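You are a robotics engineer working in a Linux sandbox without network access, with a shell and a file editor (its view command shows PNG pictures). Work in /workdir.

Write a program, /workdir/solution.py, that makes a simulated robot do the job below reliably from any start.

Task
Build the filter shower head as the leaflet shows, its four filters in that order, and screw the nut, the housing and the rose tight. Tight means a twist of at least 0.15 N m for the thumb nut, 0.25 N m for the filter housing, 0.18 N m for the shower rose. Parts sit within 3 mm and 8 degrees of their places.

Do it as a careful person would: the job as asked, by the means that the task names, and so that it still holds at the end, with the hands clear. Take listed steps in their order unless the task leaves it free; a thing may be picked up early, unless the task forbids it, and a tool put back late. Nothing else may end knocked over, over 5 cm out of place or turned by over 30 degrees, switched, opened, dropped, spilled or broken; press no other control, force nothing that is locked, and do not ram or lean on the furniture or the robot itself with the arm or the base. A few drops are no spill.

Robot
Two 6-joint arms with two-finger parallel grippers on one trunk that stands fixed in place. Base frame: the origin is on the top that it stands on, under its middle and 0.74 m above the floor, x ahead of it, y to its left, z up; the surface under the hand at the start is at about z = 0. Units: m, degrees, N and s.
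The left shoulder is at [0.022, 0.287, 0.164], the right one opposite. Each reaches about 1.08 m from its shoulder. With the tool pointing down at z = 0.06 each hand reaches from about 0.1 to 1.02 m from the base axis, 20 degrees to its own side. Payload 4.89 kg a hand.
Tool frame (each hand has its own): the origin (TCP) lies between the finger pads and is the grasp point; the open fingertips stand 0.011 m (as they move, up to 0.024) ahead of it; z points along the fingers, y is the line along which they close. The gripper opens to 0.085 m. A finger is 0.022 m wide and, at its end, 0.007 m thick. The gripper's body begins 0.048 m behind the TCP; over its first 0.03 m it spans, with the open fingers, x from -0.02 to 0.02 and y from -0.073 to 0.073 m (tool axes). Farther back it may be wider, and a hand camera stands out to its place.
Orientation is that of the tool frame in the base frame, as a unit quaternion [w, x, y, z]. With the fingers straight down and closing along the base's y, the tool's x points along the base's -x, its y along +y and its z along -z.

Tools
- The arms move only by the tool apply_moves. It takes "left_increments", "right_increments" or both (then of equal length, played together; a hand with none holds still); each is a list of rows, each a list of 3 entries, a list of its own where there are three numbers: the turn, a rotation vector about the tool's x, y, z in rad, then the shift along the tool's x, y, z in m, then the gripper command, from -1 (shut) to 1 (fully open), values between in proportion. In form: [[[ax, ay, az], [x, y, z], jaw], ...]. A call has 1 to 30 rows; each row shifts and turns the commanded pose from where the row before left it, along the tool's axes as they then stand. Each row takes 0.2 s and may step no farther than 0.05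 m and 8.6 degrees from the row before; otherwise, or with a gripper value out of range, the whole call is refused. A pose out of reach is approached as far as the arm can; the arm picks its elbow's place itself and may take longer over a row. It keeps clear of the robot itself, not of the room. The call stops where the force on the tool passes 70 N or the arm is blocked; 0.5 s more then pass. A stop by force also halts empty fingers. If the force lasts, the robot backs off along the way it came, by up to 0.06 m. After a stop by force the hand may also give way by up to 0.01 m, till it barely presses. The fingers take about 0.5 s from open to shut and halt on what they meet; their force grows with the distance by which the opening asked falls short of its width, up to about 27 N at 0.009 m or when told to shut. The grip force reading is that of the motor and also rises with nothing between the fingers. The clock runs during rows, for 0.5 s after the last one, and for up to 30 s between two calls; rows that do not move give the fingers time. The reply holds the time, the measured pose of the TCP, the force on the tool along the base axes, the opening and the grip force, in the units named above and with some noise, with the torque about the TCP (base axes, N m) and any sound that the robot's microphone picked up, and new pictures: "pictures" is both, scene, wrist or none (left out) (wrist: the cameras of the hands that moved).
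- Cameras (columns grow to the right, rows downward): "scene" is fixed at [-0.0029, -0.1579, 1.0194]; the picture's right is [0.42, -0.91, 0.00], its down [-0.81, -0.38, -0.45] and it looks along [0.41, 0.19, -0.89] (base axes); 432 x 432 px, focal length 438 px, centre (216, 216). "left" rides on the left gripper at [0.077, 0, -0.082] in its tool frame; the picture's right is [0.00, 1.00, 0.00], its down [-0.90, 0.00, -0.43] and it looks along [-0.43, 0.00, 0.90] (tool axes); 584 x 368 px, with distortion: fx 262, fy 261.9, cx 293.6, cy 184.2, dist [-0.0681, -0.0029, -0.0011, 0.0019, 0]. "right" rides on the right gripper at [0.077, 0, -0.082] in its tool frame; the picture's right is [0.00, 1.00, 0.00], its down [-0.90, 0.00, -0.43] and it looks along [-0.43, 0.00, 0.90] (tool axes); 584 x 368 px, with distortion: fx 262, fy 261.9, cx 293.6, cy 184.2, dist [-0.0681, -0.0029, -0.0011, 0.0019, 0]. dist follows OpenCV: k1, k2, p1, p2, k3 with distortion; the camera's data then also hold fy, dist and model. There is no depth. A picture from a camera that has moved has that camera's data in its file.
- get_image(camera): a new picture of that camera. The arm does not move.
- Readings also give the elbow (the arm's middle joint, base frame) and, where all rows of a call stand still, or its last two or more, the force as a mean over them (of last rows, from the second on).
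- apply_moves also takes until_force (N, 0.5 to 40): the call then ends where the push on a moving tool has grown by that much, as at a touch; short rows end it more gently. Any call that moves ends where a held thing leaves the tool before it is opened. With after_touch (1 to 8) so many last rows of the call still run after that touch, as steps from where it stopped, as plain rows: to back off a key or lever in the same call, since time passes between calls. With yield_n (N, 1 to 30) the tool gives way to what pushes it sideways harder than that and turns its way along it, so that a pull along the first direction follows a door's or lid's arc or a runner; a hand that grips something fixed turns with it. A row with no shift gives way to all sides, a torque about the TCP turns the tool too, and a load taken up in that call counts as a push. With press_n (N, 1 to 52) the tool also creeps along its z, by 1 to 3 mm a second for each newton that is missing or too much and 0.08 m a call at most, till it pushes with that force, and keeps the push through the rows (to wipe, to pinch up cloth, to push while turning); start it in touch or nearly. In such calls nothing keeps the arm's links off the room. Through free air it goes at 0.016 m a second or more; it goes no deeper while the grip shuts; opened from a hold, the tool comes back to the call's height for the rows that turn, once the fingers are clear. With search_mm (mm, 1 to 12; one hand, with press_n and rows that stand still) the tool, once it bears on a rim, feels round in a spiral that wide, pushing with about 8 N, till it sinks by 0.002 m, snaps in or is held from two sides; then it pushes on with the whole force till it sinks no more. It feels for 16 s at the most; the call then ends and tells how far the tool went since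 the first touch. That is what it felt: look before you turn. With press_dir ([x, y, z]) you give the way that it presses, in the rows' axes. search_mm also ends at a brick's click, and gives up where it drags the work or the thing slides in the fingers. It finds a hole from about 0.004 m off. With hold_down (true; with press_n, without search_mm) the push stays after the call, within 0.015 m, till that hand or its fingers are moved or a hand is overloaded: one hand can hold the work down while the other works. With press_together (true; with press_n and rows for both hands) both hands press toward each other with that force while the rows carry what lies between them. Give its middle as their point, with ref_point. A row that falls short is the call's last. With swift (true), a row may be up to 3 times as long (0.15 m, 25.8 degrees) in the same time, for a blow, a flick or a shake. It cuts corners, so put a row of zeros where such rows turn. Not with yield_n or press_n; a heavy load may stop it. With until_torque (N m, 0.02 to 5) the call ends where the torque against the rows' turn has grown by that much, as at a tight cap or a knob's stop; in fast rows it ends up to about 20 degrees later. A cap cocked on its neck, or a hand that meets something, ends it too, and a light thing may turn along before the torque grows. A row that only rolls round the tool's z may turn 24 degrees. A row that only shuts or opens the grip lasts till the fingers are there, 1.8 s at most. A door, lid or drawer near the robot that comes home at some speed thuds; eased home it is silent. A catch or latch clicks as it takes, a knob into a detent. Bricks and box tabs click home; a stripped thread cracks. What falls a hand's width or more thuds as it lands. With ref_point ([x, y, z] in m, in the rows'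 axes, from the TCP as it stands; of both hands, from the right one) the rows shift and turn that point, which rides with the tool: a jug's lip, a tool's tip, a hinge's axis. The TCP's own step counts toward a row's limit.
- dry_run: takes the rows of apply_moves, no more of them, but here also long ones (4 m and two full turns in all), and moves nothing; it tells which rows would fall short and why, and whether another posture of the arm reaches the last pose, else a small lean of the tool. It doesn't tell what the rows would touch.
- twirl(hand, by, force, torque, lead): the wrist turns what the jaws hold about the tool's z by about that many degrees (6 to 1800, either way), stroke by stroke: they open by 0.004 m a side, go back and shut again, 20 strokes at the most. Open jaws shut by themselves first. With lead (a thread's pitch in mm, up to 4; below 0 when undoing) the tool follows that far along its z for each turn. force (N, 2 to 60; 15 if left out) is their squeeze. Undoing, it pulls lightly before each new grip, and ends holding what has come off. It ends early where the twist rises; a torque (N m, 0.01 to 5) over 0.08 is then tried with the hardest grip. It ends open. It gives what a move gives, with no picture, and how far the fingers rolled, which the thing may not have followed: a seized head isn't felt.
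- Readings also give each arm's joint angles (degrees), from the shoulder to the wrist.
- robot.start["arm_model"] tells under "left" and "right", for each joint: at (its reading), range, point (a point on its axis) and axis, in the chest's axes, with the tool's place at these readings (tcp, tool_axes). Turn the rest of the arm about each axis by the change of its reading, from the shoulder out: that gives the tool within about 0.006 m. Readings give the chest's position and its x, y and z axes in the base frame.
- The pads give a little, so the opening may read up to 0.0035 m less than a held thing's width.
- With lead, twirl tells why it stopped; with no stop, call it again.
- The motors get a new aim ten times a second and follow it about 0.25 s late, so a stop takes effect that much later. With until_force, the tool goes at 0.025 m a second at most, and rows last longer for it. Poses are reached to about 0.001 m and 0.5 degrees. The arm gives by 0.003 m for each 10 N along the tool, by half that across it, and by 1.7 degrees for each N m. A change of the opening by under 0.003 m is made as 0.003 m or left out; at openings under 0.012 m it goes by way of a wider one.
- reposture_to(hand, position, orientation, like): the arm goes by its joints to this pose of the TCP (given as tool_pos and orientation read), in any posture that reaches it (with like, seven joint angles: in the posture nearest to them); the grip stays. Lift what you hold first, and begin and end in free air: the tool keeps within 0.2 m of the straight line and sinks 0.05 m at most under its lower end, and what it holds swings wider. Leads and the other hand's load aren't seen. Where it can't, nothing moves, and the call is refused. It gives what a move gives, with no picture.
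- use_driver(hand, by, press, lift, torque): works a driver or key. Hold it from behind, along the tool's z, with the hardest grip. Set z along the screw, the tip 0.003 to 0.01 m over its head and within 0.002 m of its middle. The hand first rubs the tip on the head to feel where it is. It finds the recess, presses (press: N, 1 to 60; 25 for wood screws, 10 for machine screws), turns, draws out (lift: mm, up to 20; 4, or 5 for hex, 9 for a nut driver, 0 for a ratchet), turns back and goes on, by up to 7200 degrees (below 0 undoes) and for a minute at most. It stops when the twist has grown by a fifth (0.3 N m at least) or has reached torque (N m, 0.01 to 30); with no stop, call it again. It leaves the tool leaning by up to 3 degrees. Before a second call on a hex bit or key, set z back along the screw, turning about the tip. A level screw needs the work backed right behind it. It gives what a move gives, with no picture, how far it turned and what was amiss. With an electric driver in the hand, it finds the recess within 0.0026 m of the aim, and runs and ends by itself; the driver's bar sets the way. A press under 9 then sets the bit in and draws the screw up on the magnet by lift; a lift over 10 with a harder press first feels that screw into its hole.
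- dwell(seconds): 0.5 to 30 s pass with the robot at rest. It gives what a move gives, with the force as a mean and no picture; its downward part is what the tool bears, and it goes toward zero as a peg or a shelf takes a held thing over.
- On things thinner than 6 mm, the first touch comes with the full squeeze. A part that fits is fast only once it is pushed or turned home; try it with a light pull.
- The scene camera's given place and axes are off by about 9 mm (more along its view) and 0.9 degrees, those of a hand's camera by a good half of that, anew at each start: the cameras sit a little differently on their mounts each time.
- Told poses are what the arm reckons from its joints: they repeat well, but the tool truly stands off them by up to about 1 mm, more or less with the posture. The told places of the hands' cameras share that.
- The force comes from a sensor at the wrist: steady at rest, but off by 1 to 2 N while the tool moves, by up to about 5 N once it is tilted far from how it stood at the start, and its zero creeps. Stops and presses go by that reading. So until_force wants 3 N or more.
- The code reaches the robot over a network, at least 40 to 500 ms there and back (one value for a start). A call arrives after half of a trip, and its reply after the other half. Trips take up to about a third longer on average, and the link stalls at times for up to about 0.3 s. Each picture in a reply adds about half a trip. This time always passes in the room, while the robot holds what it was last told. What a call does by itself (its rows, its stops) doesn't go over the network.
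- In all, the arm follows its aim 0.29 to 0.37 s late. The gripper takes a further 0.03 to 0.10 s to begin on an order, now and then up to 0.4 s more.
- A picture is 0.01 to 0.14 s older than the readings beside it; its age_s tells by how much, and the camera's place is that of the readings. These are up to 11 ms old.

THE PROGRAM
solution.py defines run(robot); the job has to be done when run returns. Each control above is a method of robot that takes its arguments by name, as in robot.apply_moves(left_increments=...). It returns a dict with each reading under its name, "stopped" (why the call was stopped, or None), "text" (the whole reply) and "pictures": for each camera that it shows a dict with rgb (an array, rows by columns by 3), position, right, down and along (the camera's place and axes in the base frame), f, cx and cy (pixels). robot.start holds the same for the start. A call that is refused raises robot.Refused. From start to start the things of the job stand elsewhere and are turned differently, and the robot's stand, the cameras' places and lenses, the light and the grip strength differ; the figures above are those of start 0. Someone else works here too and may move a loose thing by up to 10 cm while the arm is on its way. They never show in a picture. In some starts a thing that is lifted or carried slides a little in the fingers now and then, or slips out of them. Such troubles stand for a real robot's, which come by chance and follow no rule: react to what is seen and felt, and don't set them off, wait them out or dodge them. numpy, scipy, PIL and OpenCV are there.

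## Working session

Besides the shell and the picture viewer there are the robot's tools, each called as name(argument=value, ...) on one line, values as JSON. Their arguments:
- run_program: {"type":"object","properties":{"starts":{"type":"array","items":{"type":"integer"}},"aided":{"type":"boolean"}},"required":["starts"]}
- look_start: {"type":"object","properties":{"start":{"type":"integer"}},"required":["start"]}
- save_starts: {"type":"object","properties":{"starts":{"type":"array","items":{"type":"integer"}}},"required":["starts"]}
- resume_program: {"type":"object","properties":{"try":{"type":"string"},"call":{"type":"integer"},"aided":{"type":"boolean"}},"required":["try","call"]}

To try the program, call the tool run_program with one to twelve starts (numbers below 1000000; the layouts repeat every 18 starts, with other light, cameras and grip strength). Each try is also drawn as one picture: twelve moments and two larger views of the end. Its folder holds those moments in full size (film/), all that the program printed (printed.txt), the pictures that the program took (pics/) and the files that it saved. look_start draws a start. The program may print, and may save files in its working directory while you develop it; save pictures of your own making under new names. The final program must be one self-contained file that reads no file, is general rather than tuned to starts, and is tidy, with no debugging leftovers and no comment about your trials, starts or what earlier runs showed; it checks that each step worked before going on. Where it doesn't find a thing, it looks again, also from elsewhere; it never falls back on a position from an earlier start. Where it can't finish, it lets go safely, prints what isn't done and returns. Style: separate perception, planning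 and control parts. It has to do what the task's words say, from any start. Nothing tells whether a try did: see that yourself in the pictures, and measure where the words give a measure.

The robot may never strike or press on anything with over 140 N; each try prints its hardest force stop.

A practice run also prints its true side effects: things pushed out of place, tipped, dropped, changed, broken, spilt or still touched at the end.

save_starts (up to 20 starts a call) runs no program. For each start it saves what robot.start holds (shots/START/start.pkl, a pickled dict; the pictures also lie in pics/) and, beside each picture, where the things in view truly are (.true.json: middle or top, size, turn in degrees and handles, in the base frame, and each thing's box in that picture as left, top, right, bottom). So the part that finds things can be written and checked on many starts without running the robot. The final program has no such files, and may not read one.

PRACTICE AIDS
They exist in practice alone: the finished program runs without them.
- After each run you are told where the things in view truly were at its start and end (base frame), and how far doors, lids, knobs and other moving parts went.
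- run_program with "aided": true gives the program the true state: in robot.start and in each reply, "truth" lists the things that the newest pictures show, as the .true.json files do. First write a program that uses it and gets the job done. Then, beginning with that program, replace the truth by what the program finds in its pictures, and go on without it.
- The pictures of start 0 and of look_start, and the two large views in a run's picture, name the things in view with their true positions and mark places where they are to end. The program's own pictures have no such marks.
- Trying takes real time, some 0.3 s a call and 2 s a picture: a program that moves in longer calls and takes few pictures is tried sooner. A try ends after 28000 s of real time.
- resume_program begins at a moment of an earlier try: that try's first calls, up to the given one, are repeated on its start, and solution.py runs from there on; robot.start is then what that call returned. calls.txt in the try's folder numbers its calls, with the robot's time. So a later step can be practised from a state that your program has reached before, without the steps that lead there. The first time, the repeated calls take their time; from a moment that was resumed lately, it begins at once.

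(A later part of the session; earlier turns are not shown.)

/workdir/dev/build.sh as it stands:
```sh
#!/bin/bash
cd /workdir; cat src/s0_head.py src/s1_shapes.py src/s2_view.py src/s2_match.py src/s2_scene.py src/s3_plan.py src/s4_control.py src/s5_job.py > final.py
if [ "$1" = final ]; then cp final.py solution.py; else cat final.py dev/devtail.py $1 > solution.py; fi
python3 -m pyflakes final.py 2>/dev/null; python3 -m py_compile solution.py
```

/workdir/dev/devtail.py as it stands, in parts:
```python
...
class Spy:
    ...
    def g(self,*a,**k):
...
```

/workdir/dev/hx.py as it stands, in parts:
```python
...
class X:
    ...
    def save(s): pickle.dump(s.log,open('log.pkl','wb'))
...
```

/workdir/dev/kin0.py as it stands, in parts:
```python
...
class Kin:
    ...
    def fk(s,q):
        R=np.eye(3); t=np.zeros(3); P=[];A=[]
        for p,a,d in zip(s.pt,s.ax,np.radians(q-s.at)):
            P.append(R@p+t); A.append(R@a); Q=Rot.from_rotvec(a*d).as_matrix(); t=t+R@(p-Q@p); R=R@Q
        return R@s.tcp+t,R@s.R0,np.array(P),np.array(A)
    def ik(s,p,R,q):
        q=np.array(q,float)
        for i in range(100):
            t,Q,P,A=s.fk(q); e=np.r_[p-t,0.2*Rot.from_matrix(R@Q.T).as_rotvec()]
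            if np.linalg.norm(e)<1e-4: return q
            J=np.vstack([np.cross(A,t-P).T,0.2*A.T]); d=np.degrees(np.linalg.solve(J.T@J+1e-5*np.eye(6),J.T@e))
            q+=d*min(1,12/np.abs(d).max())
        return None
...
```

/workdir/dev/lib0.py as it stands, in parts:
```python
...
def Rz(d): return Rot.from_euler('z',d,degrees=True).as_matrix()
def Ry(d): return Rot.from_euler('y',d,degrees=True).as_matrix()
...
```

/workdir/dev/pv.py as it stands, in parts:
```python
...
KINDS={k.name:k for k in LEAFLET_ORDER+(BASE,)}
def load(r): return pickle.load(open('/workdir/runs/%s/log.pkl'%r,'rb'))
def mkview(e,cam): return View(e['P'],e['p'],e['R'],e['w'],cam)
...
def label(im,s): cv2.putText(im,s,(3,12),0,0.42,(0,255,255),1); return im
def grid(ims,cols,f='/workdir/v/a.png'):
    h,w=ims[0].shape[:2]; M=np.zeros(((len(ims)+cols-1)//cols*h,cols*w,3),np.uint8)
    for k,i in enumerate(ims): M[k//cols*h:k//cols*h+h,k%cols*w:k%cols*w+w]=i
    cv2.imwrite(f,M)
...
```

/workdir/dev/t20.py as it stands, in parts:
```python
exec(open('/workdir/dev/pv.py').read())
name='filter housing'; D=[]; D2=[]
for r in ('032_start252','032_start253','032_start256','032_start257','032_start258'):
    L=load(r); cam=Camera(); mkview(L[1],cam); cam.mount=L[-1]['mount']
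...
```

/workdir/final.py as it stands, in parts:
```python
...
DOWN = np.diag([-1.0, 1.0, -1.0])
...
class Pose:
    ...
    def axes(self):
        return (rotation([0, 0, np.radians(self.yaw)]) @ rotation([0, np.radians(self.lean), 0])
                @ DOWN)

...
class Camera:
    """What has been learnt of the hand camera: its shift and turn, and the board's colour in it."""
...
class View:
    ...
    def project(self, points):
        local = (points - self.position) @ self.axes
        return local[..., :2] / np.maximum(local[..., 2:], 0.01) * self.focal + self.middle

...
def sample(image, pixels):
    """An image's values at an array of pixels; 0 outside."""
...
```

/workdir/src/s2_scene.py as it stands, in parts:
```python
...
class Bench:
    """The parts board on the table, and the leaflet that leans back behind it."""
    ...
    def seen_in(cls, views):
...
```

View /workdir/v/a.png

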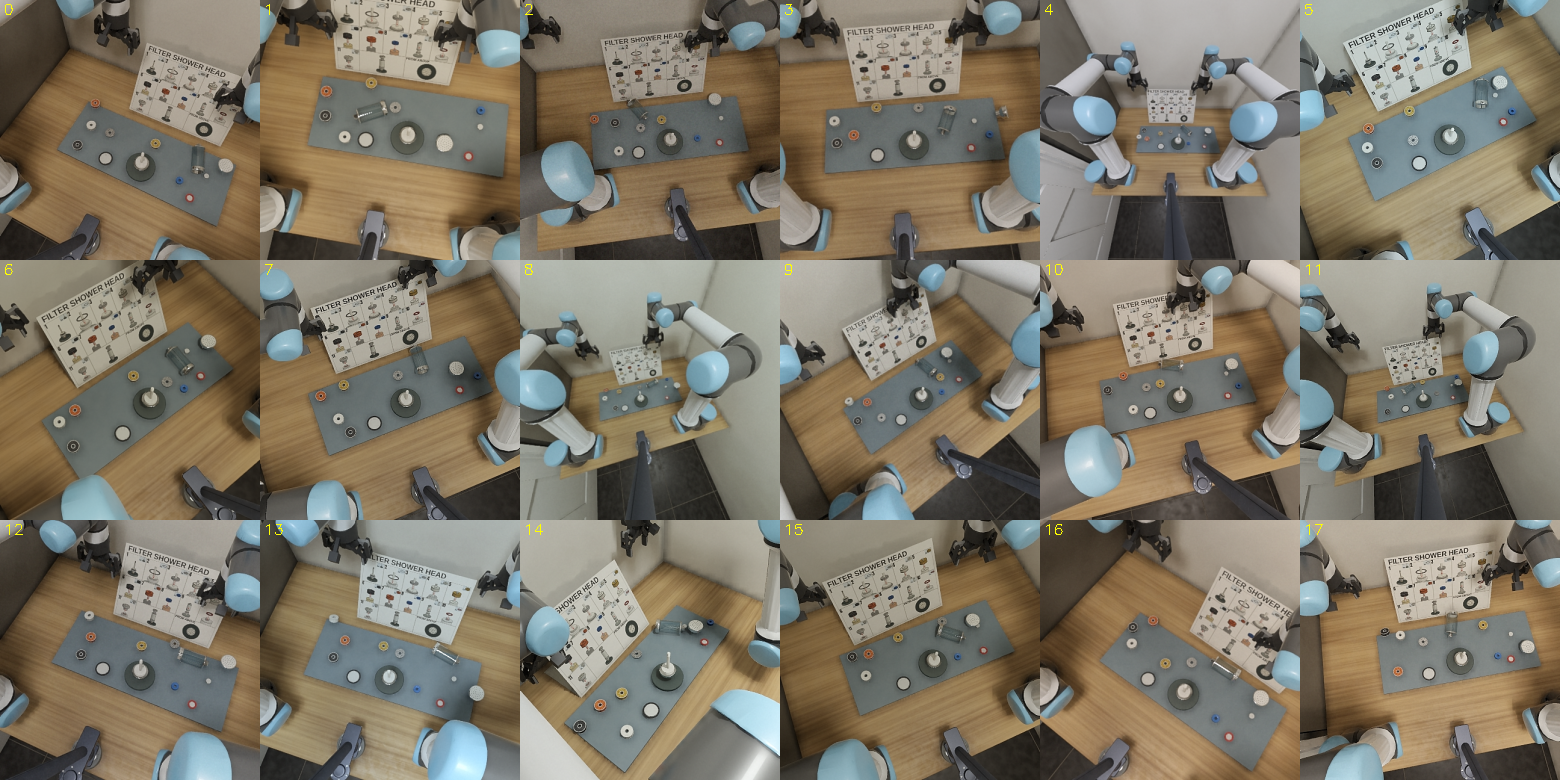

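```bash
cd /workdir && cat > dev/t23.py <<'E'
exec(open('/workdir/dev/pv.py').read())
ims=[]
for r in ('032_start252','032_start253','035_start272','035_start273','035_start279','035_start283'):
    L=load(r); cam=Camera(); mkview(L[1],cam); cam.mount=L[-1]['mount']
    V=[mkview(L[i],cam) for i in range(10)]; B=Bench.seen_in(V[:3])
    x,y=np.meshgrid(np.arange(0.9,-0.1,-0.003),np.arange(0.8,-0.8,-0.003),indexing='ij'); g=np.dstack([x,y,0*x])
    im=np.zeros(g.shape,np.float32)
    for v in V[::-1]:
        px=v.project(g); ok=(sample(v.clear,px)>0)&((g-v.position)@v.axes[:,2]>0.02); im[ok]=sample(v.rgb,px)[ok]
    im=np.ascontiguousarray(((im[:,:,::-1]/255)**0.8*255).astype(np.uint8))
    for yy in np.arange(-0.7,0.8,0.1): cv2.putText(im,'%.1f'%yy,(int((0.8-yy)/0.003)-8,328),0,0.3,(0,255,255)); cv2.line(im,(int((0.8-yy)/0.003),0),(int((0.8-yy)/0.003),318),(0,120,120),1)
    for xx in np.arange(0,0.9,0.1): cv2.putText(im,'%.1f'%xx,(0,int((0.9-xx)/0.003)),0,0.3,(0,255,255)); cv2.line(im,(20,int((0.9-xx)/0.003)),(533,int((0.9-xx)/0.003)),(0,120,120),1)
    ims.append(label(im,r+' %s'%B.middle)); print(r,B.middle,B.half_size,B.leaflet_foot,B.leaflet_span)
grid(ims,3)
E
python3 dev/t23.py
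```

```text
032_start252 [ 0.38 -0.06] [0.13 0.34] 0.5600000000000004 (np.float64(-0.33599999999999974), np.float64(0.10800000000000065))
032_start253 [ 0.37 -0.06] [0.34 0.13] 0.5460000000000004 (np.float64(-0.1819999999999996), np.float64(0.2560000000000008))
035_start272 [ 0.33 -0.01] [0.13 0.34] 0.5000000000000003 (np.float64(-0.19999999999999962), np.float64(0.23800000000000077))
035_start273 [ 0.37 -0.06] [0.13 0.34] 0.5380000000000004 (np.float64(-0.2659999999999997), np.float64(0.1560000000000007))
035_start279 [ 0.33 -0.06] [0.34 0.13] 0.5020000000000003 (np.float64(-0.33799999999999975), np.float64(0.09400000000000064))
035_start283 [ 0.32 -0.06] [0.34 0.13] 0.5000000000000003 (np.float64(-0.2779999999999997), np.float64(0.1600000000000007))
```

View /workdir/v/a.png

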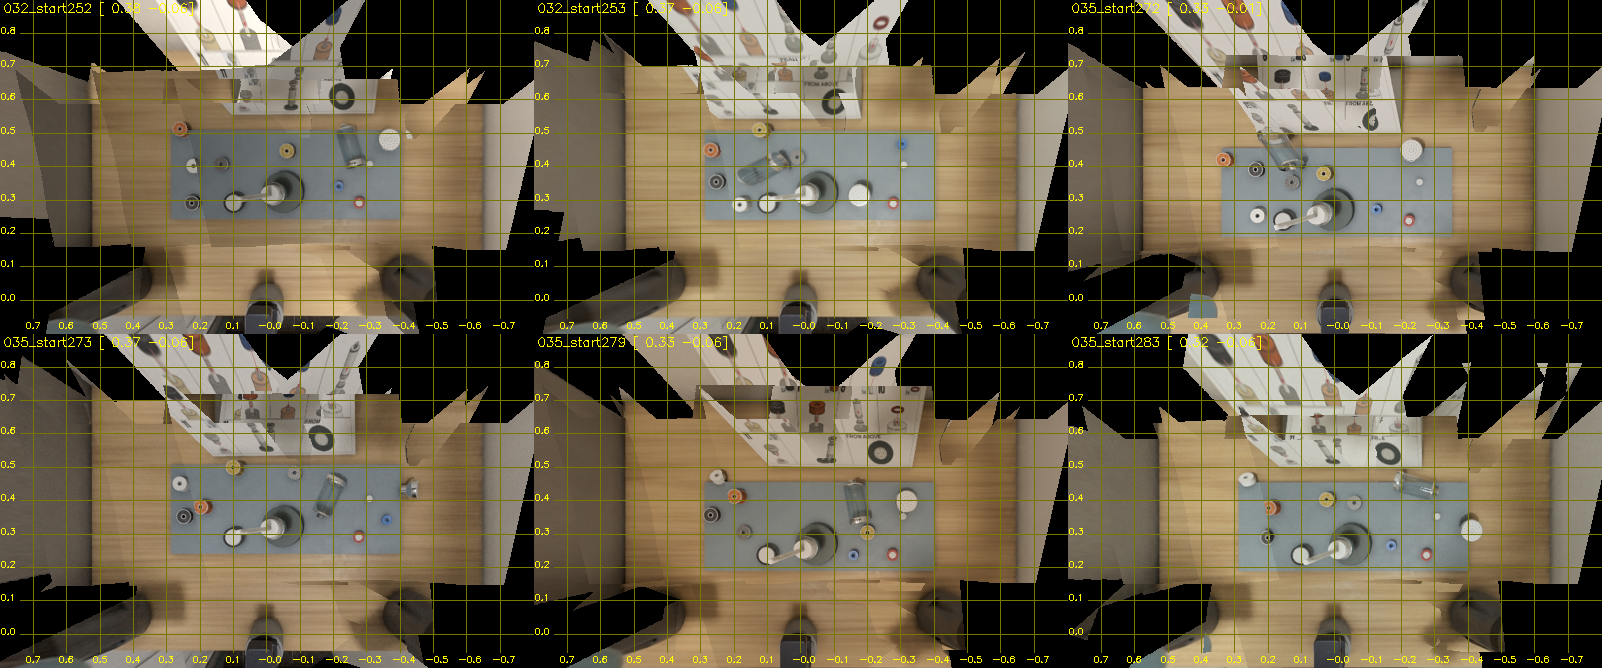

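```bash
cd /workdir && cat > dev/t24.py <<'E'
exec(open('/workdir/dev/kin0.py').read().split("if __name__")[0])
np.set_printoptions(precision=3,suppress=True,linewidth=170)
s=pickle.load(open('/workdir/shots/0/start.pkl','rb')); K=Kin(s,'right')
def show(p,yaw,lean):
    q=K.at
    for f in np.linspace(0.1,1,10):
        q=K.ik(K.tcp+(np.array(p)-K.tcp)*f,Rz(yaw*f)@Ry(lean*f)@DOWN,q)
    t,R,P,A=K.fk(q); print(p,yaw,lean,q.round(0),'elbow',P[2],'w1',P[3],'axis',A[2],'w2',P[4],'w3',P[5])
show([0.5008,0.2503,0.167],-45,0); show([0.5075,0.2395,0.167],-45,0); show([0.4943,0.2392,0.1675],-45,0)
show([0.4285,-0.4518,0.1743],-45,0)
for p,y,l in (([0.41,-0.27,0.29],0,15),([0.41,0.2,0.29],0,15),([0.32,-0.4,0.31],0,30),([0.5,-0.38,0.31],90,15),([0.5,0.22,0.31],-90,15),([0.47,-0.08,0.31],140,15),([0.325,-0.06,0.135],-65,90),([0.275,-0.01,0.135],-65,90),([0.51,0.217,0.04],0,30),([0.32,-0.394,0.04],0,0),([0.245,-0.275,0.04],0,0)): show(p,y,l)
E
python3 dev/t24.py; grep -h "^stop\|stop#" runs/035_start278/trace.txt | head -3 | cut -c1-200; grep -n "leant" runs/035_start27[89]/trace.txt | cut -c1-220
```

```text
[0.5008, 0.2503, 0.167] -45 0 [47. 45. 52. 98. 90. 92.] elbow [ 0.261 -0.194  0.462] w1 [0.526 0.091 0.409] axis [-0.732  0.681  0.   ] w2 [0.433 0.177 0.409] w3 [0.501 0.25  0.309]
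[0.5075, 0.2395, 0.167] -45 0 [46. 45. 54. 98. 90. 91.] elbow [ 0.261 -0.2    0.467] w1 [0.53  0.08  0.409] axis [-0.721  0.693  0.   ] w2 [0.438 0.167 0.409] w3 [0.507 0.24  0.309]
[0.4943, 0.2392, 0.1675] -45 0 [47. 43. 56. 99. 90. 92.] elbow [ 0.254 -0.203  0.473] w1 [0.519 0.08  0.41 ] axis [-0.73   0.684  0.   ] w2 [0.426 0.166 0.41 ] w3 [0.494 0.239 0.31 ]
[0.4285, -0.4518, 0.1743] -45 0 [-26. -16. 129. 114.  90.  19.] elbow [-0.04  -0.364  0.573] w1 [ 0.283 -0.522  0.416] axis [0.44  0.898 0.   ] w2 [ 0.339 -0.408  0.416] w3 [ 0.428 -0.452  0.316]
[0.41, -0.27, 0.29] 0 15 [  2.  -9. 104.  80.  89.   2.] elbow [-0.009 -0.416  0.583] w1 [ 0.381 -0.401  0.55 ] axis [-0.039  0.999 -0.   ] w2 [ 0.376 -0.274  0.55 ] w3 [ 0.447 -0.27   0.427]
[0.41, 0.2, 0.29] 0 15 [46. 35. 51. 75. 79. 45.] elbow [ 0.224 -0.24   0.512] w1 [0.496 0.041 0.542] axis [-0.719  0.695 -0.   ] w2 [0.404 0.129 0.542] w3 [0.447 0.2   0.427]
[0.32, -0.4, 0.31] 0 30 [-18. -17. 107.  62.  99. -15.] elbow [-0.055 -0.377  0.571] w1 [ 0.319 -0.495  0.568] axis [ 0.301  0.954 -0.   ] w2 [ 0.357 -0.374  0.568] w3 [ 0.391 -0.4    0.433]
[0.5, -0.38, 0.31] 90 15 [ -4.  -8. 104.  97. 105. -94.] elbow [ 0.003 -0.409  0.585] w1 [ 0.391 -0.437  0.542] axis [0.072 0.997 0.   ] w2 [ 0.4   -0.31   0.542] w3 [ 0.5   -0.343  0.447]
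[0.5, 0.22, 0.31] -90 15 [ 42.  32.  58. 100.  79. 133.] elbow [ 0.221 -0.265  0.525] w1 [ 0.512 -0.003  0.526] axis [-0.67   0.742  0.   ] w2 [0.427 0.092 0.526] w3 [0.5   0.183 0.447]
[0.47, -0.08, 0.31] 140 15 [  32.    3.   95.  103.  104. -109.] elbow [ 0.073 -0.404  0.588] w1 [ 0.404 -0.2    0.535] axis [-0.524  0.852  0.   ] w2 [ 0.337 -0.092  0.535] w3 [ 0.442 -0.056  0.447]
[0.325, -0.06, 0.135] -65 90 [  1.  21. 125.  56.  24.  -0.] elbow [ 0.212 -0.41   0.561] w1 [ 0.43  -0.406  0.235] axis [-0.019  1.    -0.   ] w2 [ 0.427 -0.279  0.235] w3 [ 0.385 -0.189  0.135]
[0.275, -0.01, 0.135] -65 90 [ 10.  19. 129.  58.  15.  -0.] elbow [ 0.193 -0.39   0.567] w1 [ 0.399 -0.354  0.235] axis [-0.17   0.985  0.   ] w2 [ 0.377 -0.229  0.235] w3 [ 0.335 -0.139  0.135]
[0.51, 0.217, 0.04] 0 30 [39. 61. 41. 78. 72. 35.] elbow [ 0.343 -0.181  0.372] w1 [0.64  0.061 0.291] axis [-0.631  0.776  0.   ] w2 [0.56  0.16  0.291] w3 [0.581 0.217 0.163]
[0.32, -0.394, 0.04] 0 0 [-25. -21. 156. 135.  90. -25.] elbow [-0.074 -0.35   0.561] w1 [ 0.176 -0.467  0.282] axis [0.424 0.906 0.   ] w2 [ 0.229 -0.352  0.282] w3 [ 0.32  -0.394  0.182]
[0.245, -0.275, 0.04] 0 0 [  3. -29. 159. 130.  90.   3.] elbow [-0.145 -0.425  0.536] w1 [ 0.153 -0.408  0.282] axis [-0.059  0.998  0.   ] w2 [ 0.145 -0.281  0.282] w3 [ 0.245 -0.275  0.182]
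    stop#43 {'until_force': 3} stopped in row 8 (right hand): the force on the tool changed by as muc [370.5 99.8 32.1] [-0.3, 0.3, 0.9] [-0.03, -0.01, 0.01] {}
    stop#55 {'until_force': 4} stopped in row 11 (right hand): the force on the tool changed by as mu [370.4 99.8 36.6] [0.0, 0.4, 0.4] [-0.05, 0.0, 0.0] {}
    stop#91 {} stopped in row 6 (right hand): the held thing left the tool; the comma [461.3 -74.9 178.6] [0.0, 0.0, -0.4] [0.0, 0.01, -0.01] {}
runs/035_start279/trace.txt:47:    stop#159 {} stopped in row 10 (right hand): the arm was blocked; the commanded pos [507.5 239.5 167.1] [-0.2, 1.5, -0.7] [-0.21, 0.03, 0.11] {'the right forearm leant on something, up t
runs/035_start279/trace.txt:50:    stop#160 {} stopped in row 1 (right hand): the arm was blocked (forearm on somethi [507.1 240.4 167.2] [0.3, 1.4, -0.9] [-0.21, 0.09, 0.11] {'the right forearm leant on something, up to
runs/035_start279/trace.txt:54:    stop#174 {} stopped in row 10 (right hand): the arm was blocked; the commanded pos [494.3 239.2 167.5] [-0.3, 0.9, -0.6] [-0.14, 0.01, 0.1] {'the right forearm leant on something, up to
```

```bash
cd /workdir && cat > dev/t25.py <<'E'
import pickle,cv2,numpy as np,json,glob
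ims=[]
for i in (0,2,3,10,13,14,16,17,15):
    s=pickle.load(open('/workdir/shots/%d/start.pkl'%i,'rb'))
    x,y=np.meshgrid(np.arange(0.9,0.3,-0.003),np.arange(0.8,-0.8,-0.003),indexing='ij'); g=np.dstack([x,y,0*x])
    P=s['pictures']['scene']; A=np.array([P[k] for k in ('right','down','along')]).T; l=(g-P['position'])@A
    px=(l[...,:2]/l[...,2:]*P['f']+[P['cx'],P['cy']]).astype(np.float32)
    im=cv2.remap(np.array(P['rgb'])[:,:,::-1].copy(),px,None,cv2.INTER_LINEAR)
    for yy in np.arange(-0.7,0.8,0.1): cv2.putText(im,'%.1f'%yy,(int((0.8-yy)/0.003)-8,195),0,0.3,(0,255,255)); cv2.line(im,(int((0.8-yy)/0.003),0),(int((0.8-yy)/0.003),185),(0,120,120),1)
    for xx in np.arange(0.4,0.9,0.1): cv2.putText(im,'%.1f'%xx,(0,int((0.9-xx)/0.003)),0,0.3,(0,255,255)); cv2.line(im,(20,int((0.9-xx)/0.003)),(533,int((0.9-xx)/0.003)),(0,120,120),1)
    cv2.putText(im,str(i),(3,14),0,0.5,(0,255,255),1); ims.append(im)
cv2.imwrite('v/a.png',np.vstack([np.hstack(ims[k*3:k*3+3]) for k in range(3)]))
for i in range(18):
    T=json.load(open(glob.glob('/workdir/shots/%d/pics/*scene.true.json'%i)[0])); T=T if isinstance(T,list) else T.get('things',T)
    print(i,[(t['name'][-5:],t['centre'],t['size']) for t in T if 'board' in t['name'] or 'leaflet' in t['name']])
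E
python3 dev/t25.py
```

```text
0 [('aflet', [0.651, -0.108, 0.133], [0.42, 0.193, 0.265]), ('board', [0.375, -0.06, 0.012], [0.68, 0.26, 0.024])]
1 [('aflet', [0.64, 0.029, 0.133], [0.42, 0.193, 0.265]), ('board', [0.375, -0.06, 0.012], [0.68, 0.26, 0.024])]
2 [('aflet', [0.593, 0.009, 0.133], [0.42, 0.193, 0.265]), ('board', [0.325, -0.01, 0.012], [0.68, 0.26, 0.024])]
3 [('aflet', [0.632, -0.054, 0.133], [0.42, 0.193, 0.265]), ('board', [0.375, -0.06, 0.012], [0.68, 0.26, 0.024])]
4 [('aflet', [0.643, -0.004, 0.133], [0.42, 0.193, 0.265]), ('board', [0.375, -0.06, 0.012], [0.68, 0.26, 0.024])]
5 [('aflet', [0.651, -0.073, 0.133], [0.42, 0.193, 0.265]), ('board', [0.375, -0.06, 0.012], [0.68, 0.26, 0.024])]
6 [('aflet', [0.625, -0.101, 0.133], [0.42, 0.193, 0.265]), ('board', [0.375, -0.06, 0.012], [0.68, 0.26, 0.024])]
7 [('aflet', [0.64, -0.06, 0.133], [0.42, 0.193, 0.265]), ('board', [0.375, -0.06, 0.012], [0.68, 0.26, 0.024])]
8 [('aflet', [0.641, -0.109, 0.133], [0.42, 0.193, 0.265]), ('board', [0.375, -0.06, 0.012], [0.68, 0.26, 0.024])]
9 [('aflet', [0.597, -0.124, 0.133], [0.42, 0.193, 0.265]), ('board', [0.325, -0.06, 0.012], [0.68, 0.26, 0.024])]
10 [('aflet', [0.598, -0.027, 0.133], [0.42, 0.193, 0.265]), ('board', [0.325, -0.01, 0.012], [0.68, 0.26, 0.024])]
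11 [('aflet', [0.63, -0.067, 0.133], [0.42, 0.193, 0.265]), ('board', [0.375, -0.06, 0.012], [0.68, 0.26, 0.024])]
12 [('aflet', [0.64, -0.06, 0.133], [0.42, 0.193, 0.265]), ('board', [0.375, -0.06, 0.012], [0.68, 0.26, 0.024])]
13 [('aflet', [0.595, -0.053, 0.133], [0.42, 0.193, 0.265])]
14 [('aflet', [0.629, -0.028, 0.133], [0.42, 0.193, 0.265]), ('board', [0.375, -0.06, 0.012], [0.68, 0.26, 0.024])]
15 [('aflet', [0.635, 0.005, 0.133], [0.42, 0.193, 0.265]), ('board', [0.375, -0.06, 0.012], [0.68, 0.26, 0.024])]
16 [('aflet', [0.644, -0.145, 0.133], [0.42, 0.193, 0.265]), ('board', [0.375, -0.06, 0.012], [0.68, 0.26, 0.024])]
17 [('aflet', [0.645, -0.038, 0.133], [0.42, 0.193, 0.265]), ('board', [0.375, -0.06, 0.012], [0.68, 0.26, 0.024])]
```

View /workdir/v/a.png

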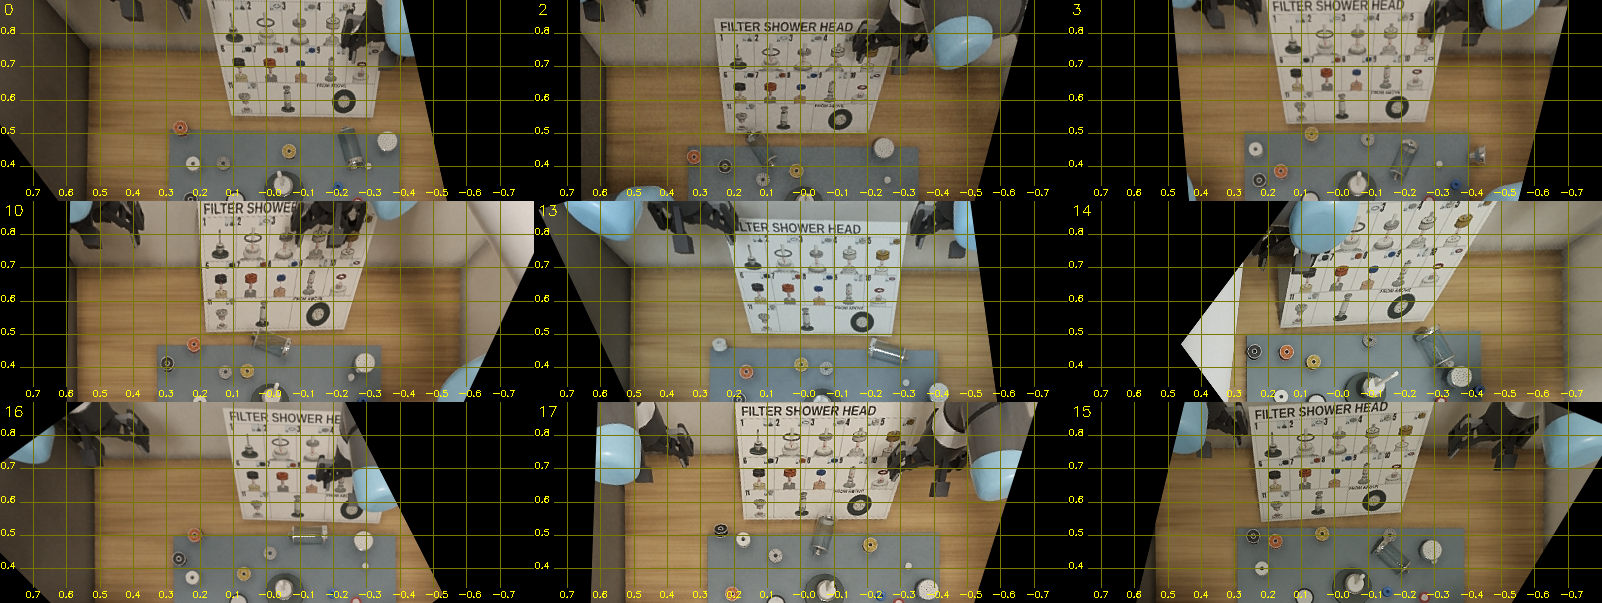

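```bash
cd /workdir && cat > dev/e22.py <<'E'
def run(robot):
    s=robot.start
    print(s['text'][:1500])
    r=robot.get_image(camera='scene')
    from PIL import Image
    Image.fromarray(np.asarray(r['pictures']['scene']['rgb'])).save('scene.png')
E
dev/build.sh dev/e22.py
```

```text
(no output)
```

resume_program(try="035_start283", call=109)

```text
start 283: the program ran to its end; ended at 290 s after 1 calls; force stops 0; side effects: none; picture: runs/036_start283/film.png
truly, at the start (base frame, m): sealing ring middle [0.245, 0.08, 0.023], turned -90.0 degrees; strainer middle [0.394, -0.069, 0.016], turned -56.0 degrees; fleece filter middle [0.461, 0.248, 0.018], turned 145.0 degrees; zinc filter middle [0.402, 0.004, 0.02], turned 84.0 degrees; carbon filter middle [0.296, 0.185, 0.02], turned -4.0 degrees; ceramic filter middle [0.379, 0.165, 0.02], turned 22.0 degrees; thumb nut middle [0.272, -0.175, 0.018], turned 167.0 degrees; filter housing middle [0.434, -0.25, 0.039], turned -175.0 degrees; shower rose middle [0.318, -0.394, 0.033], turned 115.0 degrees; shower head leaflet middle [0.595, -0.053, 0.133], turned -91.0 degrees; shower parts board middle [0.325, -0.06, 0.012], turned -90.0 degrees; filter base middle [0.275, -0.06, 0.088], turned -90.0 degrees
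truly, at the end (base frame, m): sealing ring middle [0.275, -0.06, 0.07], turned -110.0 degrees; strainer middle [0.275, -0.06, 0.084], turned -50.0 degrees; fleece filter middle [0.461, 0.248, 0.018], turned 145.0 degrees; zinc filter middle [0.402, 0.004, 0.02], turned 84.0 degrees; carbon filter middle [0.296, 0.185, 0.02], turned -4.0 degrees; ceramic filter middle [0.379, 0.165, 0.02], turned 22.0 degrees; thumb nut middle [0.272, -0.175, 0.018], turned 167.0 degrees; filter housing middle [0.421, -0.247, 0.039], turned 165.0 degrees; shower rose middle [0.318, -0.394, 0.033], turned 115.0 degrees; shower head leaflet middle [0.595, -0.053, 0.133], turned -91.0 degrees; shower parts board middle [0.325, -0.06, 0.012], turned -90.0 degrees; filter base middle [0.275, -0.06, 0.088], turned -90.0 degrees
time: 289.0
left_tool_pos: [0.4504, 0.2901, 0.7195]
left_orientation: [0.259, 0.0, 0.966, 0.0]
left_force: [1.0, -0.1, -1.7]
left_moment: [0.02, 0.01, 0.03]
left_opening: 0.0851
left_gripper_force: 0.2
left_joint angles: [-0.9, -10.2, 0.0, 51.0, 70.8, 89.5, -0.8]
left_elbow: [-0.015, 0.412, 0.582]
right_tool_pos: [0.5008, 0.2503, 0.167]
right_orientation: [-0.254, 0.001, 0.967, 0.003]
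right_force: [-0.9, 0.4, 1.6]
right_moment: [-0.09, -0.24, 0.04]
right_opening: 0.0604
right_gripper_force: 0.1
right_joint angles: [41.3, 64.7, 0.0, 14.9, 56.8, 70.9, 37.4]
right_elbow: [0.3439, -0.1612, 0.346]
right joints allow a turn about the tool's z of: [130.0, -210.0]
the right forearm leant on something, up to 29 N
chest position: [0.0, 0.0002, 0.1641]
chest axes: [[1.0, 0.0, 0.0], [0.0, 1.0, 0.0], [0.0, 0.0, 1.0]]
head pan, tilt: [-9.4, 62.2]
stops so far: 1
stopped in row 11 (right hand): the arm was blocked; the commanded pose is now the measured one
```

resume_program(try="035_start273", call=439)

```text
start 273: the program ran to its end; ended at 1076 s after 1 calls; force stops 0; side effects: none; picture: runs/037_start273/film.png
truly, at the start (base frame, m): sealing ring middle [0.295, 0.08, 0.023], turned -90.0 degrees; strainer middle [0.479, -0.092, 0.016], turned 161.0 degrees; fleece filter middle [0.446, 0.242, 0.02], turned 155.0 degrees; zinc filter middle [0.491, 0.076, 0.02], turned 71.0 degrees; carbon filter middle [0.354, 0.231, 0.02], turned -169.0 degrees; ceramic filter middle [0.381, 0.167, 0.02], turned -60.0 degrees; washer middle [0.295, -0.275, 0.023], turned -90.0 degrees; thumb nut middle [0.344, -0.355, 0.018], turned 94.0 degrees; filter housing middle [0.402, -0.192, 0.039], turned -153.0 degrees; shower rose middle [0.428, -0.418, 0.023], turned -66.0 degrees; shower head leaflet middle [0.632, -0.054, 0.133], turned -89.0 degrees; shower parts board middle [0.375, -0.06, 0.012], turned -90.0 degrees; filter base middle [0.325, -0.06, 0.088], turned -90.0 degrees
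truly, at the end (base frame, m): sealing ring middle [0.324, -0.062, 0.07], turned -120.0 degrees; strainer middle [0.325, -0.062, 0.084], turned 128.0 degrees; fleece filter middle [0.325, -0.062, 0.096], turned 122.0 degrees; zinc filter middle [0.325, -0.062, 0.112], turned 37.0 degrees; carbon filter middle [0.325, -0.062, 0.128], turned 153.0 degrees; ceramic filter middle [0.324, -0.062, 0.144], turned -94.0 degrees; washer middle [0.325, -0.062, 0.175], turned -106.0 degrees; filter housing middle [0.325, -0.062, 0.129], turned -115.0 degrees; shower rose middle [0.428, -0.418, 0.023], turned -66.0 degrees; filter base middle [0.325, -0.062, 0.088], turned -101.0 degrees; shower parts board middle [0.375, -0.06, 0.012], turned -90.0 degrees
time: 1075.1
left_tool_pos: [0.4498, 0.29, 0.7199]
left_orientation: [0.257, 0.0, 0.966, -0.001]
left_force: [1.2, 0.9, -1.7]
left_moment: [-0.11, 0.04, -0.03]
left_opening: 0.0853
left_gripper_force: 0.0
left_joint angles: [-0.9, -10.1, 0.0, 50.6, 70.3, 89.4, -0.7]
left_elbow: [-0.014, 0.4119, 0.5822]
right_tool_pos: [0.4286, -0.452, 0.1743]
right_orientation: [-0.134, 0.6, 0.782, 0.103]
right_force: [1.0, -0.3, 0.2]
right_moment: [0.07, 0.13, 0.03]
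right_opening: 0.0751
right_gripper_force: 0.0
right_joint angles: [-35.1, -10.2, 0.0, 123.3, 97.9, 77.6, 38.2]
right_elbow: [0.0021, -0.3709, 0.5823]
right joints allow a turn about the tool's z of: [130.0, -210.0]
the right forearm leant on something, up to 42 N
chest position: [-0.0001, 0.0001, 0.1641]
chest axes: [[1.0, 0.0, 0.0], [0.0, 1.0, 0.0], [0.0, 0.0, 1.0]]
hardest press of base, trunk or arm so far: 42 N
stops so far: 1
stopped in row 8 (right hand): the arm was blocked (forearm on something outside); the commanded pose is now the measured one
```

resume_program(try="035_start278", call=223)

```text
start 278: the program ran to its end; ended at 467 s after 1 calls; force stops 0; side effects: shower leaflet is still touched; picture: runs/038_start278/film.png
truly, at the start (base frame, m): sealing ring middle [0.295, 0.08, 0.023], turned -90.0 degrees; strainer middle [0.461, -0.076, 0.016], turned -53.0 degrees; fleece filter middle [0.424, 0.228, 0.02], turned 162.0 degrees; zinc filter middle [0.459, 0.105, 0.02], turned -171.0 degrees; carbon filter middle [0.314, 0.151, 0.02], turned 125.0 degrees; ceramic filter middle [0.51, 0.217, 0.018], turned -163.0 degrees; washer middle [0.295, -0.275, 0.023], turned -90.0 degrees; thumb nut middle [0.481, -0.342, 0.018], turned -96.0 degrees; filter housing middle [0.455, -0.186, 0.039], turned -178.0 degrees; shower rose middle [0.376, -0.394, 0.033], turned -64.0 degrees; shower head leaflet middle [0.641, -0.109, 0.133], turned -88.0 degrees; filter base middle [0.325, -0.06, 0.088], turned -90.0 degrees; shower parts board middle [0.375, -0.06, 0.012], turned -90.0 degrees
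truly, at the end (base frame, m): strainer middle [0.325, -0.06, 0.084], turned -74.0 degrees; fleece filter middle [0.325, -0.06, 0.096], turned 137.0 degrees; zinc filter middle [0.325, -0.06, 0.112], turned 165.0 degrees; ceramic filter middle [0.51, 0.217, 0.018], turned -163.0 degrees; thumb nut middle [0.481, -0.342, 0.018], turned -96.0 degrees; filter housing middle [0.438, -0.192, 0.039], turned -162.0 degrees; shower rose middle [0.376, -0.394, 0.033], turned -64.0 degrees; shower parts board middle [0.375, -0.06, 0.012], turned -90.0 degrees; shower head leaflet middle [0.641, -0.109, 0.133], turned -88.0 degrees; filter base middle [0.325, -0.06, 0.088], turned -90.0 degrees
time: 466.9
left_tool_pos: [0.4492, 0.2899, 0.7205]
left_orientation: [0.261, 0.002, 0.965, 0.002]
left_force: [-0.6, 0.6, -0.6]
left_mean force: [-0.63, 0.64, -0.55]
left_moment: [-0.07, -0.15, -0.08]
left_opening: 0.085
left_gripper_force: 0.0
left_joint angles: [-0.7, -10.3, 0.0, 51.1, 71.0, 89.7, -0.9]
left_elbow: [-0.016, 0.412, 0.582]
right_tool_pos: [0.5276, 0.2205, 0.0584]
right_orientation: [-0.255, 0.007, 0.967, 0.008]
right_force: [0.2, 0.3, 1.1]
right_mean force: [0.14, 0.27, 0.94]
right_moment: [-0.04, -0.01, 0.05]
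right_opening: 0.0523
right_gripper_force: 0.1
right_joint angles: [38.4, 62.0, 0.0, 36.1, 74.8, 71.3, 35.4]
right_elbow: [0.3499, -0.1819, 0.3631]
right joints allow a turn about the tool's z of: [140.0, -210.0]
the right forearm leant on something, up to 38 N
chest position: [0.0001, -0.0, 0.1639]
chest axes: [[1.0, 0.0, 0.001], [0.0, 1.0, 0.0001], [-0.001, -0.0001, 1.0]]
head pan, tilt: [-5.4, 58.4]
hardest press of base, trunk or arm so far: 41 N
```

```bash
cd /workdir && cat > dev/t24.py <<'E'
exec(open('/workdir/dev/kin0.py').read().split("if __name__")[0])
np.set_printoptions(precision=3,suppress=True,linewidth=170)
s=pickle.load(open('/workdir/shots/0/start.pkl','rb')); K=Kin(s,'right')
for q in ([41.3,64.7,14.9,56.8,70.9,37.4],[-35.1,-10.2,123.3,97.9,77.6,38.2],[38.4,62.0,36.1,74.8,71.3,35.4]):
    t,R,P,A=K.fk(np.array(q)); print(t,'elbow',P[2],'w1',P[3],'axis',A[2],'w2',P[4],'w3',P[5])
print(K.pt)
E
python3 dev/t24.py; ls runs/038_start278/film | head -20; python3 -c "
import cv2,glob,numpy as np
f=[sorted(glob.glob('/workdir/runs/%s/film/*'%r))[-1] for r in ('036_start283','037_start273','038_start278')]
print(f)
ims=[cv2.imread('/workdir/runs/%s/scene.png'%r) for r in ('036_start283','037_start273','038_start278')]
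cv2.imwrite('/workdir/v/a.png',np.hstack([cv2.resize(i,(520,520)) for i in ims]))"
```

```text
[0.5   0.25  0.167] elbow [ 0.344 -0.161  0.346] w1 [0.634 0.093 0.416] axis [-0.66   0.751  0.   ] w2 [0.55  0.189 0.416] w3 [0.57 0.25 0.29]
[ 0.428 -0.452  0.174] elbow [ 0.002 -0.371  0.582] w1 [ 0.297 -0.578  0.428] axis [0.575 0.818 0.   ] w2 [ 0.37  -0.475  0.428] w3 [ 0.441 -0.498  0.308]
[0.528 0.22  0.058] elbow [ 0.35  -0.182  0.363] w1 [0.654 0.06  0.308] axis [-0.621  0.784 -0.   ] w2 [0.575 0.159 0.308] w3 [0.598 0.218 0.182]
[[ 0.06  -0.42   0.164]
 [ 0.055 -0.282  0.164]
 [ 0.005 -0.415  0.585]
 [ 0.396 -0.401  0.584]
 [ 0.392 -0.274  0.584]
 [ 0.491 -0.27   0.484]]
00_0s.png
01_30s.png
02_76s.png
03_100s.png
04_128s.png
05_152s.png
06_190s.png
07_224s.png
08_284s.png
09_355s.png
10_420s.png
11_467s.png
['/workdir/runs/036_start283/film/11_290s.png', '/workdir/runs/037_start273/film/11_1076s.png', '/workdir/runs/038_start278/film/11_467s.png']
```

View /workdir/v/a.png

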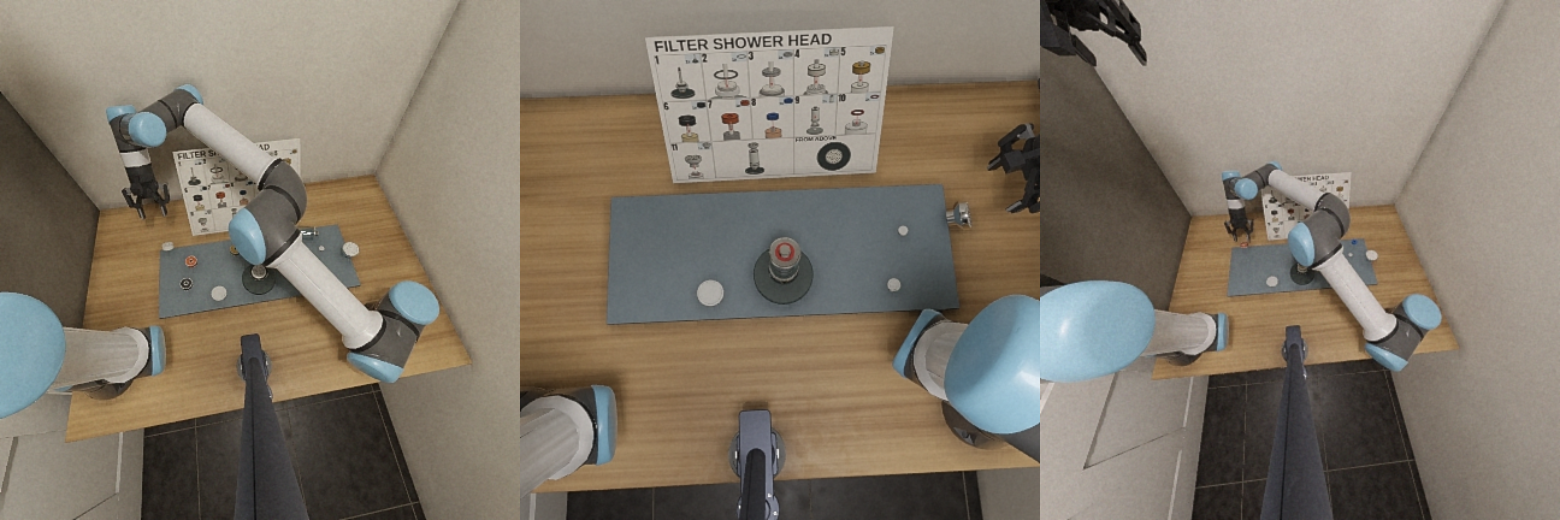

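```bash
cd /workdir && cat > dev/t26.py <<'E'
exec(open('/workdir/dev/pv.py').read())
import os
rs=[r for r in sorted(os.listdir('/workdir/runs')) if r[:3] in ('031','032','035') and os.path.exists('/workdir/runs/%s/log.pkl'%r)]
im=np.full((900,1500,3),255,np.uint8)
for r in rs:
    L=load(r); cam=Camera(); mkview(L[1],cam); cam.mount=L[-1]['mount']
    V=[mkview(L[i],cam) for i in range(3)]; B=Bench.seen_in(V)
    x,y=np.meshgrid(np.arange(0.25,0.5,0.01),np.arange(-0.75,0.75,0.002)); g=np.dstack([x,y+B.middle[1],0*x])
    seen=np.array([sample(v.clear,v.project(g)) for v in V]).astype(float)
    for k,(j,c,sc) in enumerate(((0,150,80),(1,450,300),(2,650,300))):
        val=(np.array([sample(v._looks[j],v.project(g)) for v in V])*seen).sum((0,2))/np.maximum(seen.sum((0,2)),1)
        cv2.polylines(im,[np.c_[np.arange(750)*2,c-val*sc].astype(np.int32)],False,tuple(int(t) for t in np.random.randint(0,200,3)))
        for t in np.arange(-0.8,0.6,0.2 if k else 0.4): cv2.putText(im,'%.1f'%t,(700,int(c-t*sc)),0,0.35,(0,0,255))
for yy in (-0.585,0.585): cv2.line(im,(int((yy+0.75)*1000),0),(int((yy+0.75)*1000),900),(0,0,255))
cv2.imwrite('v/a.png',im)
E
python3 dev/t26.py
```

```text
(no output)
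```

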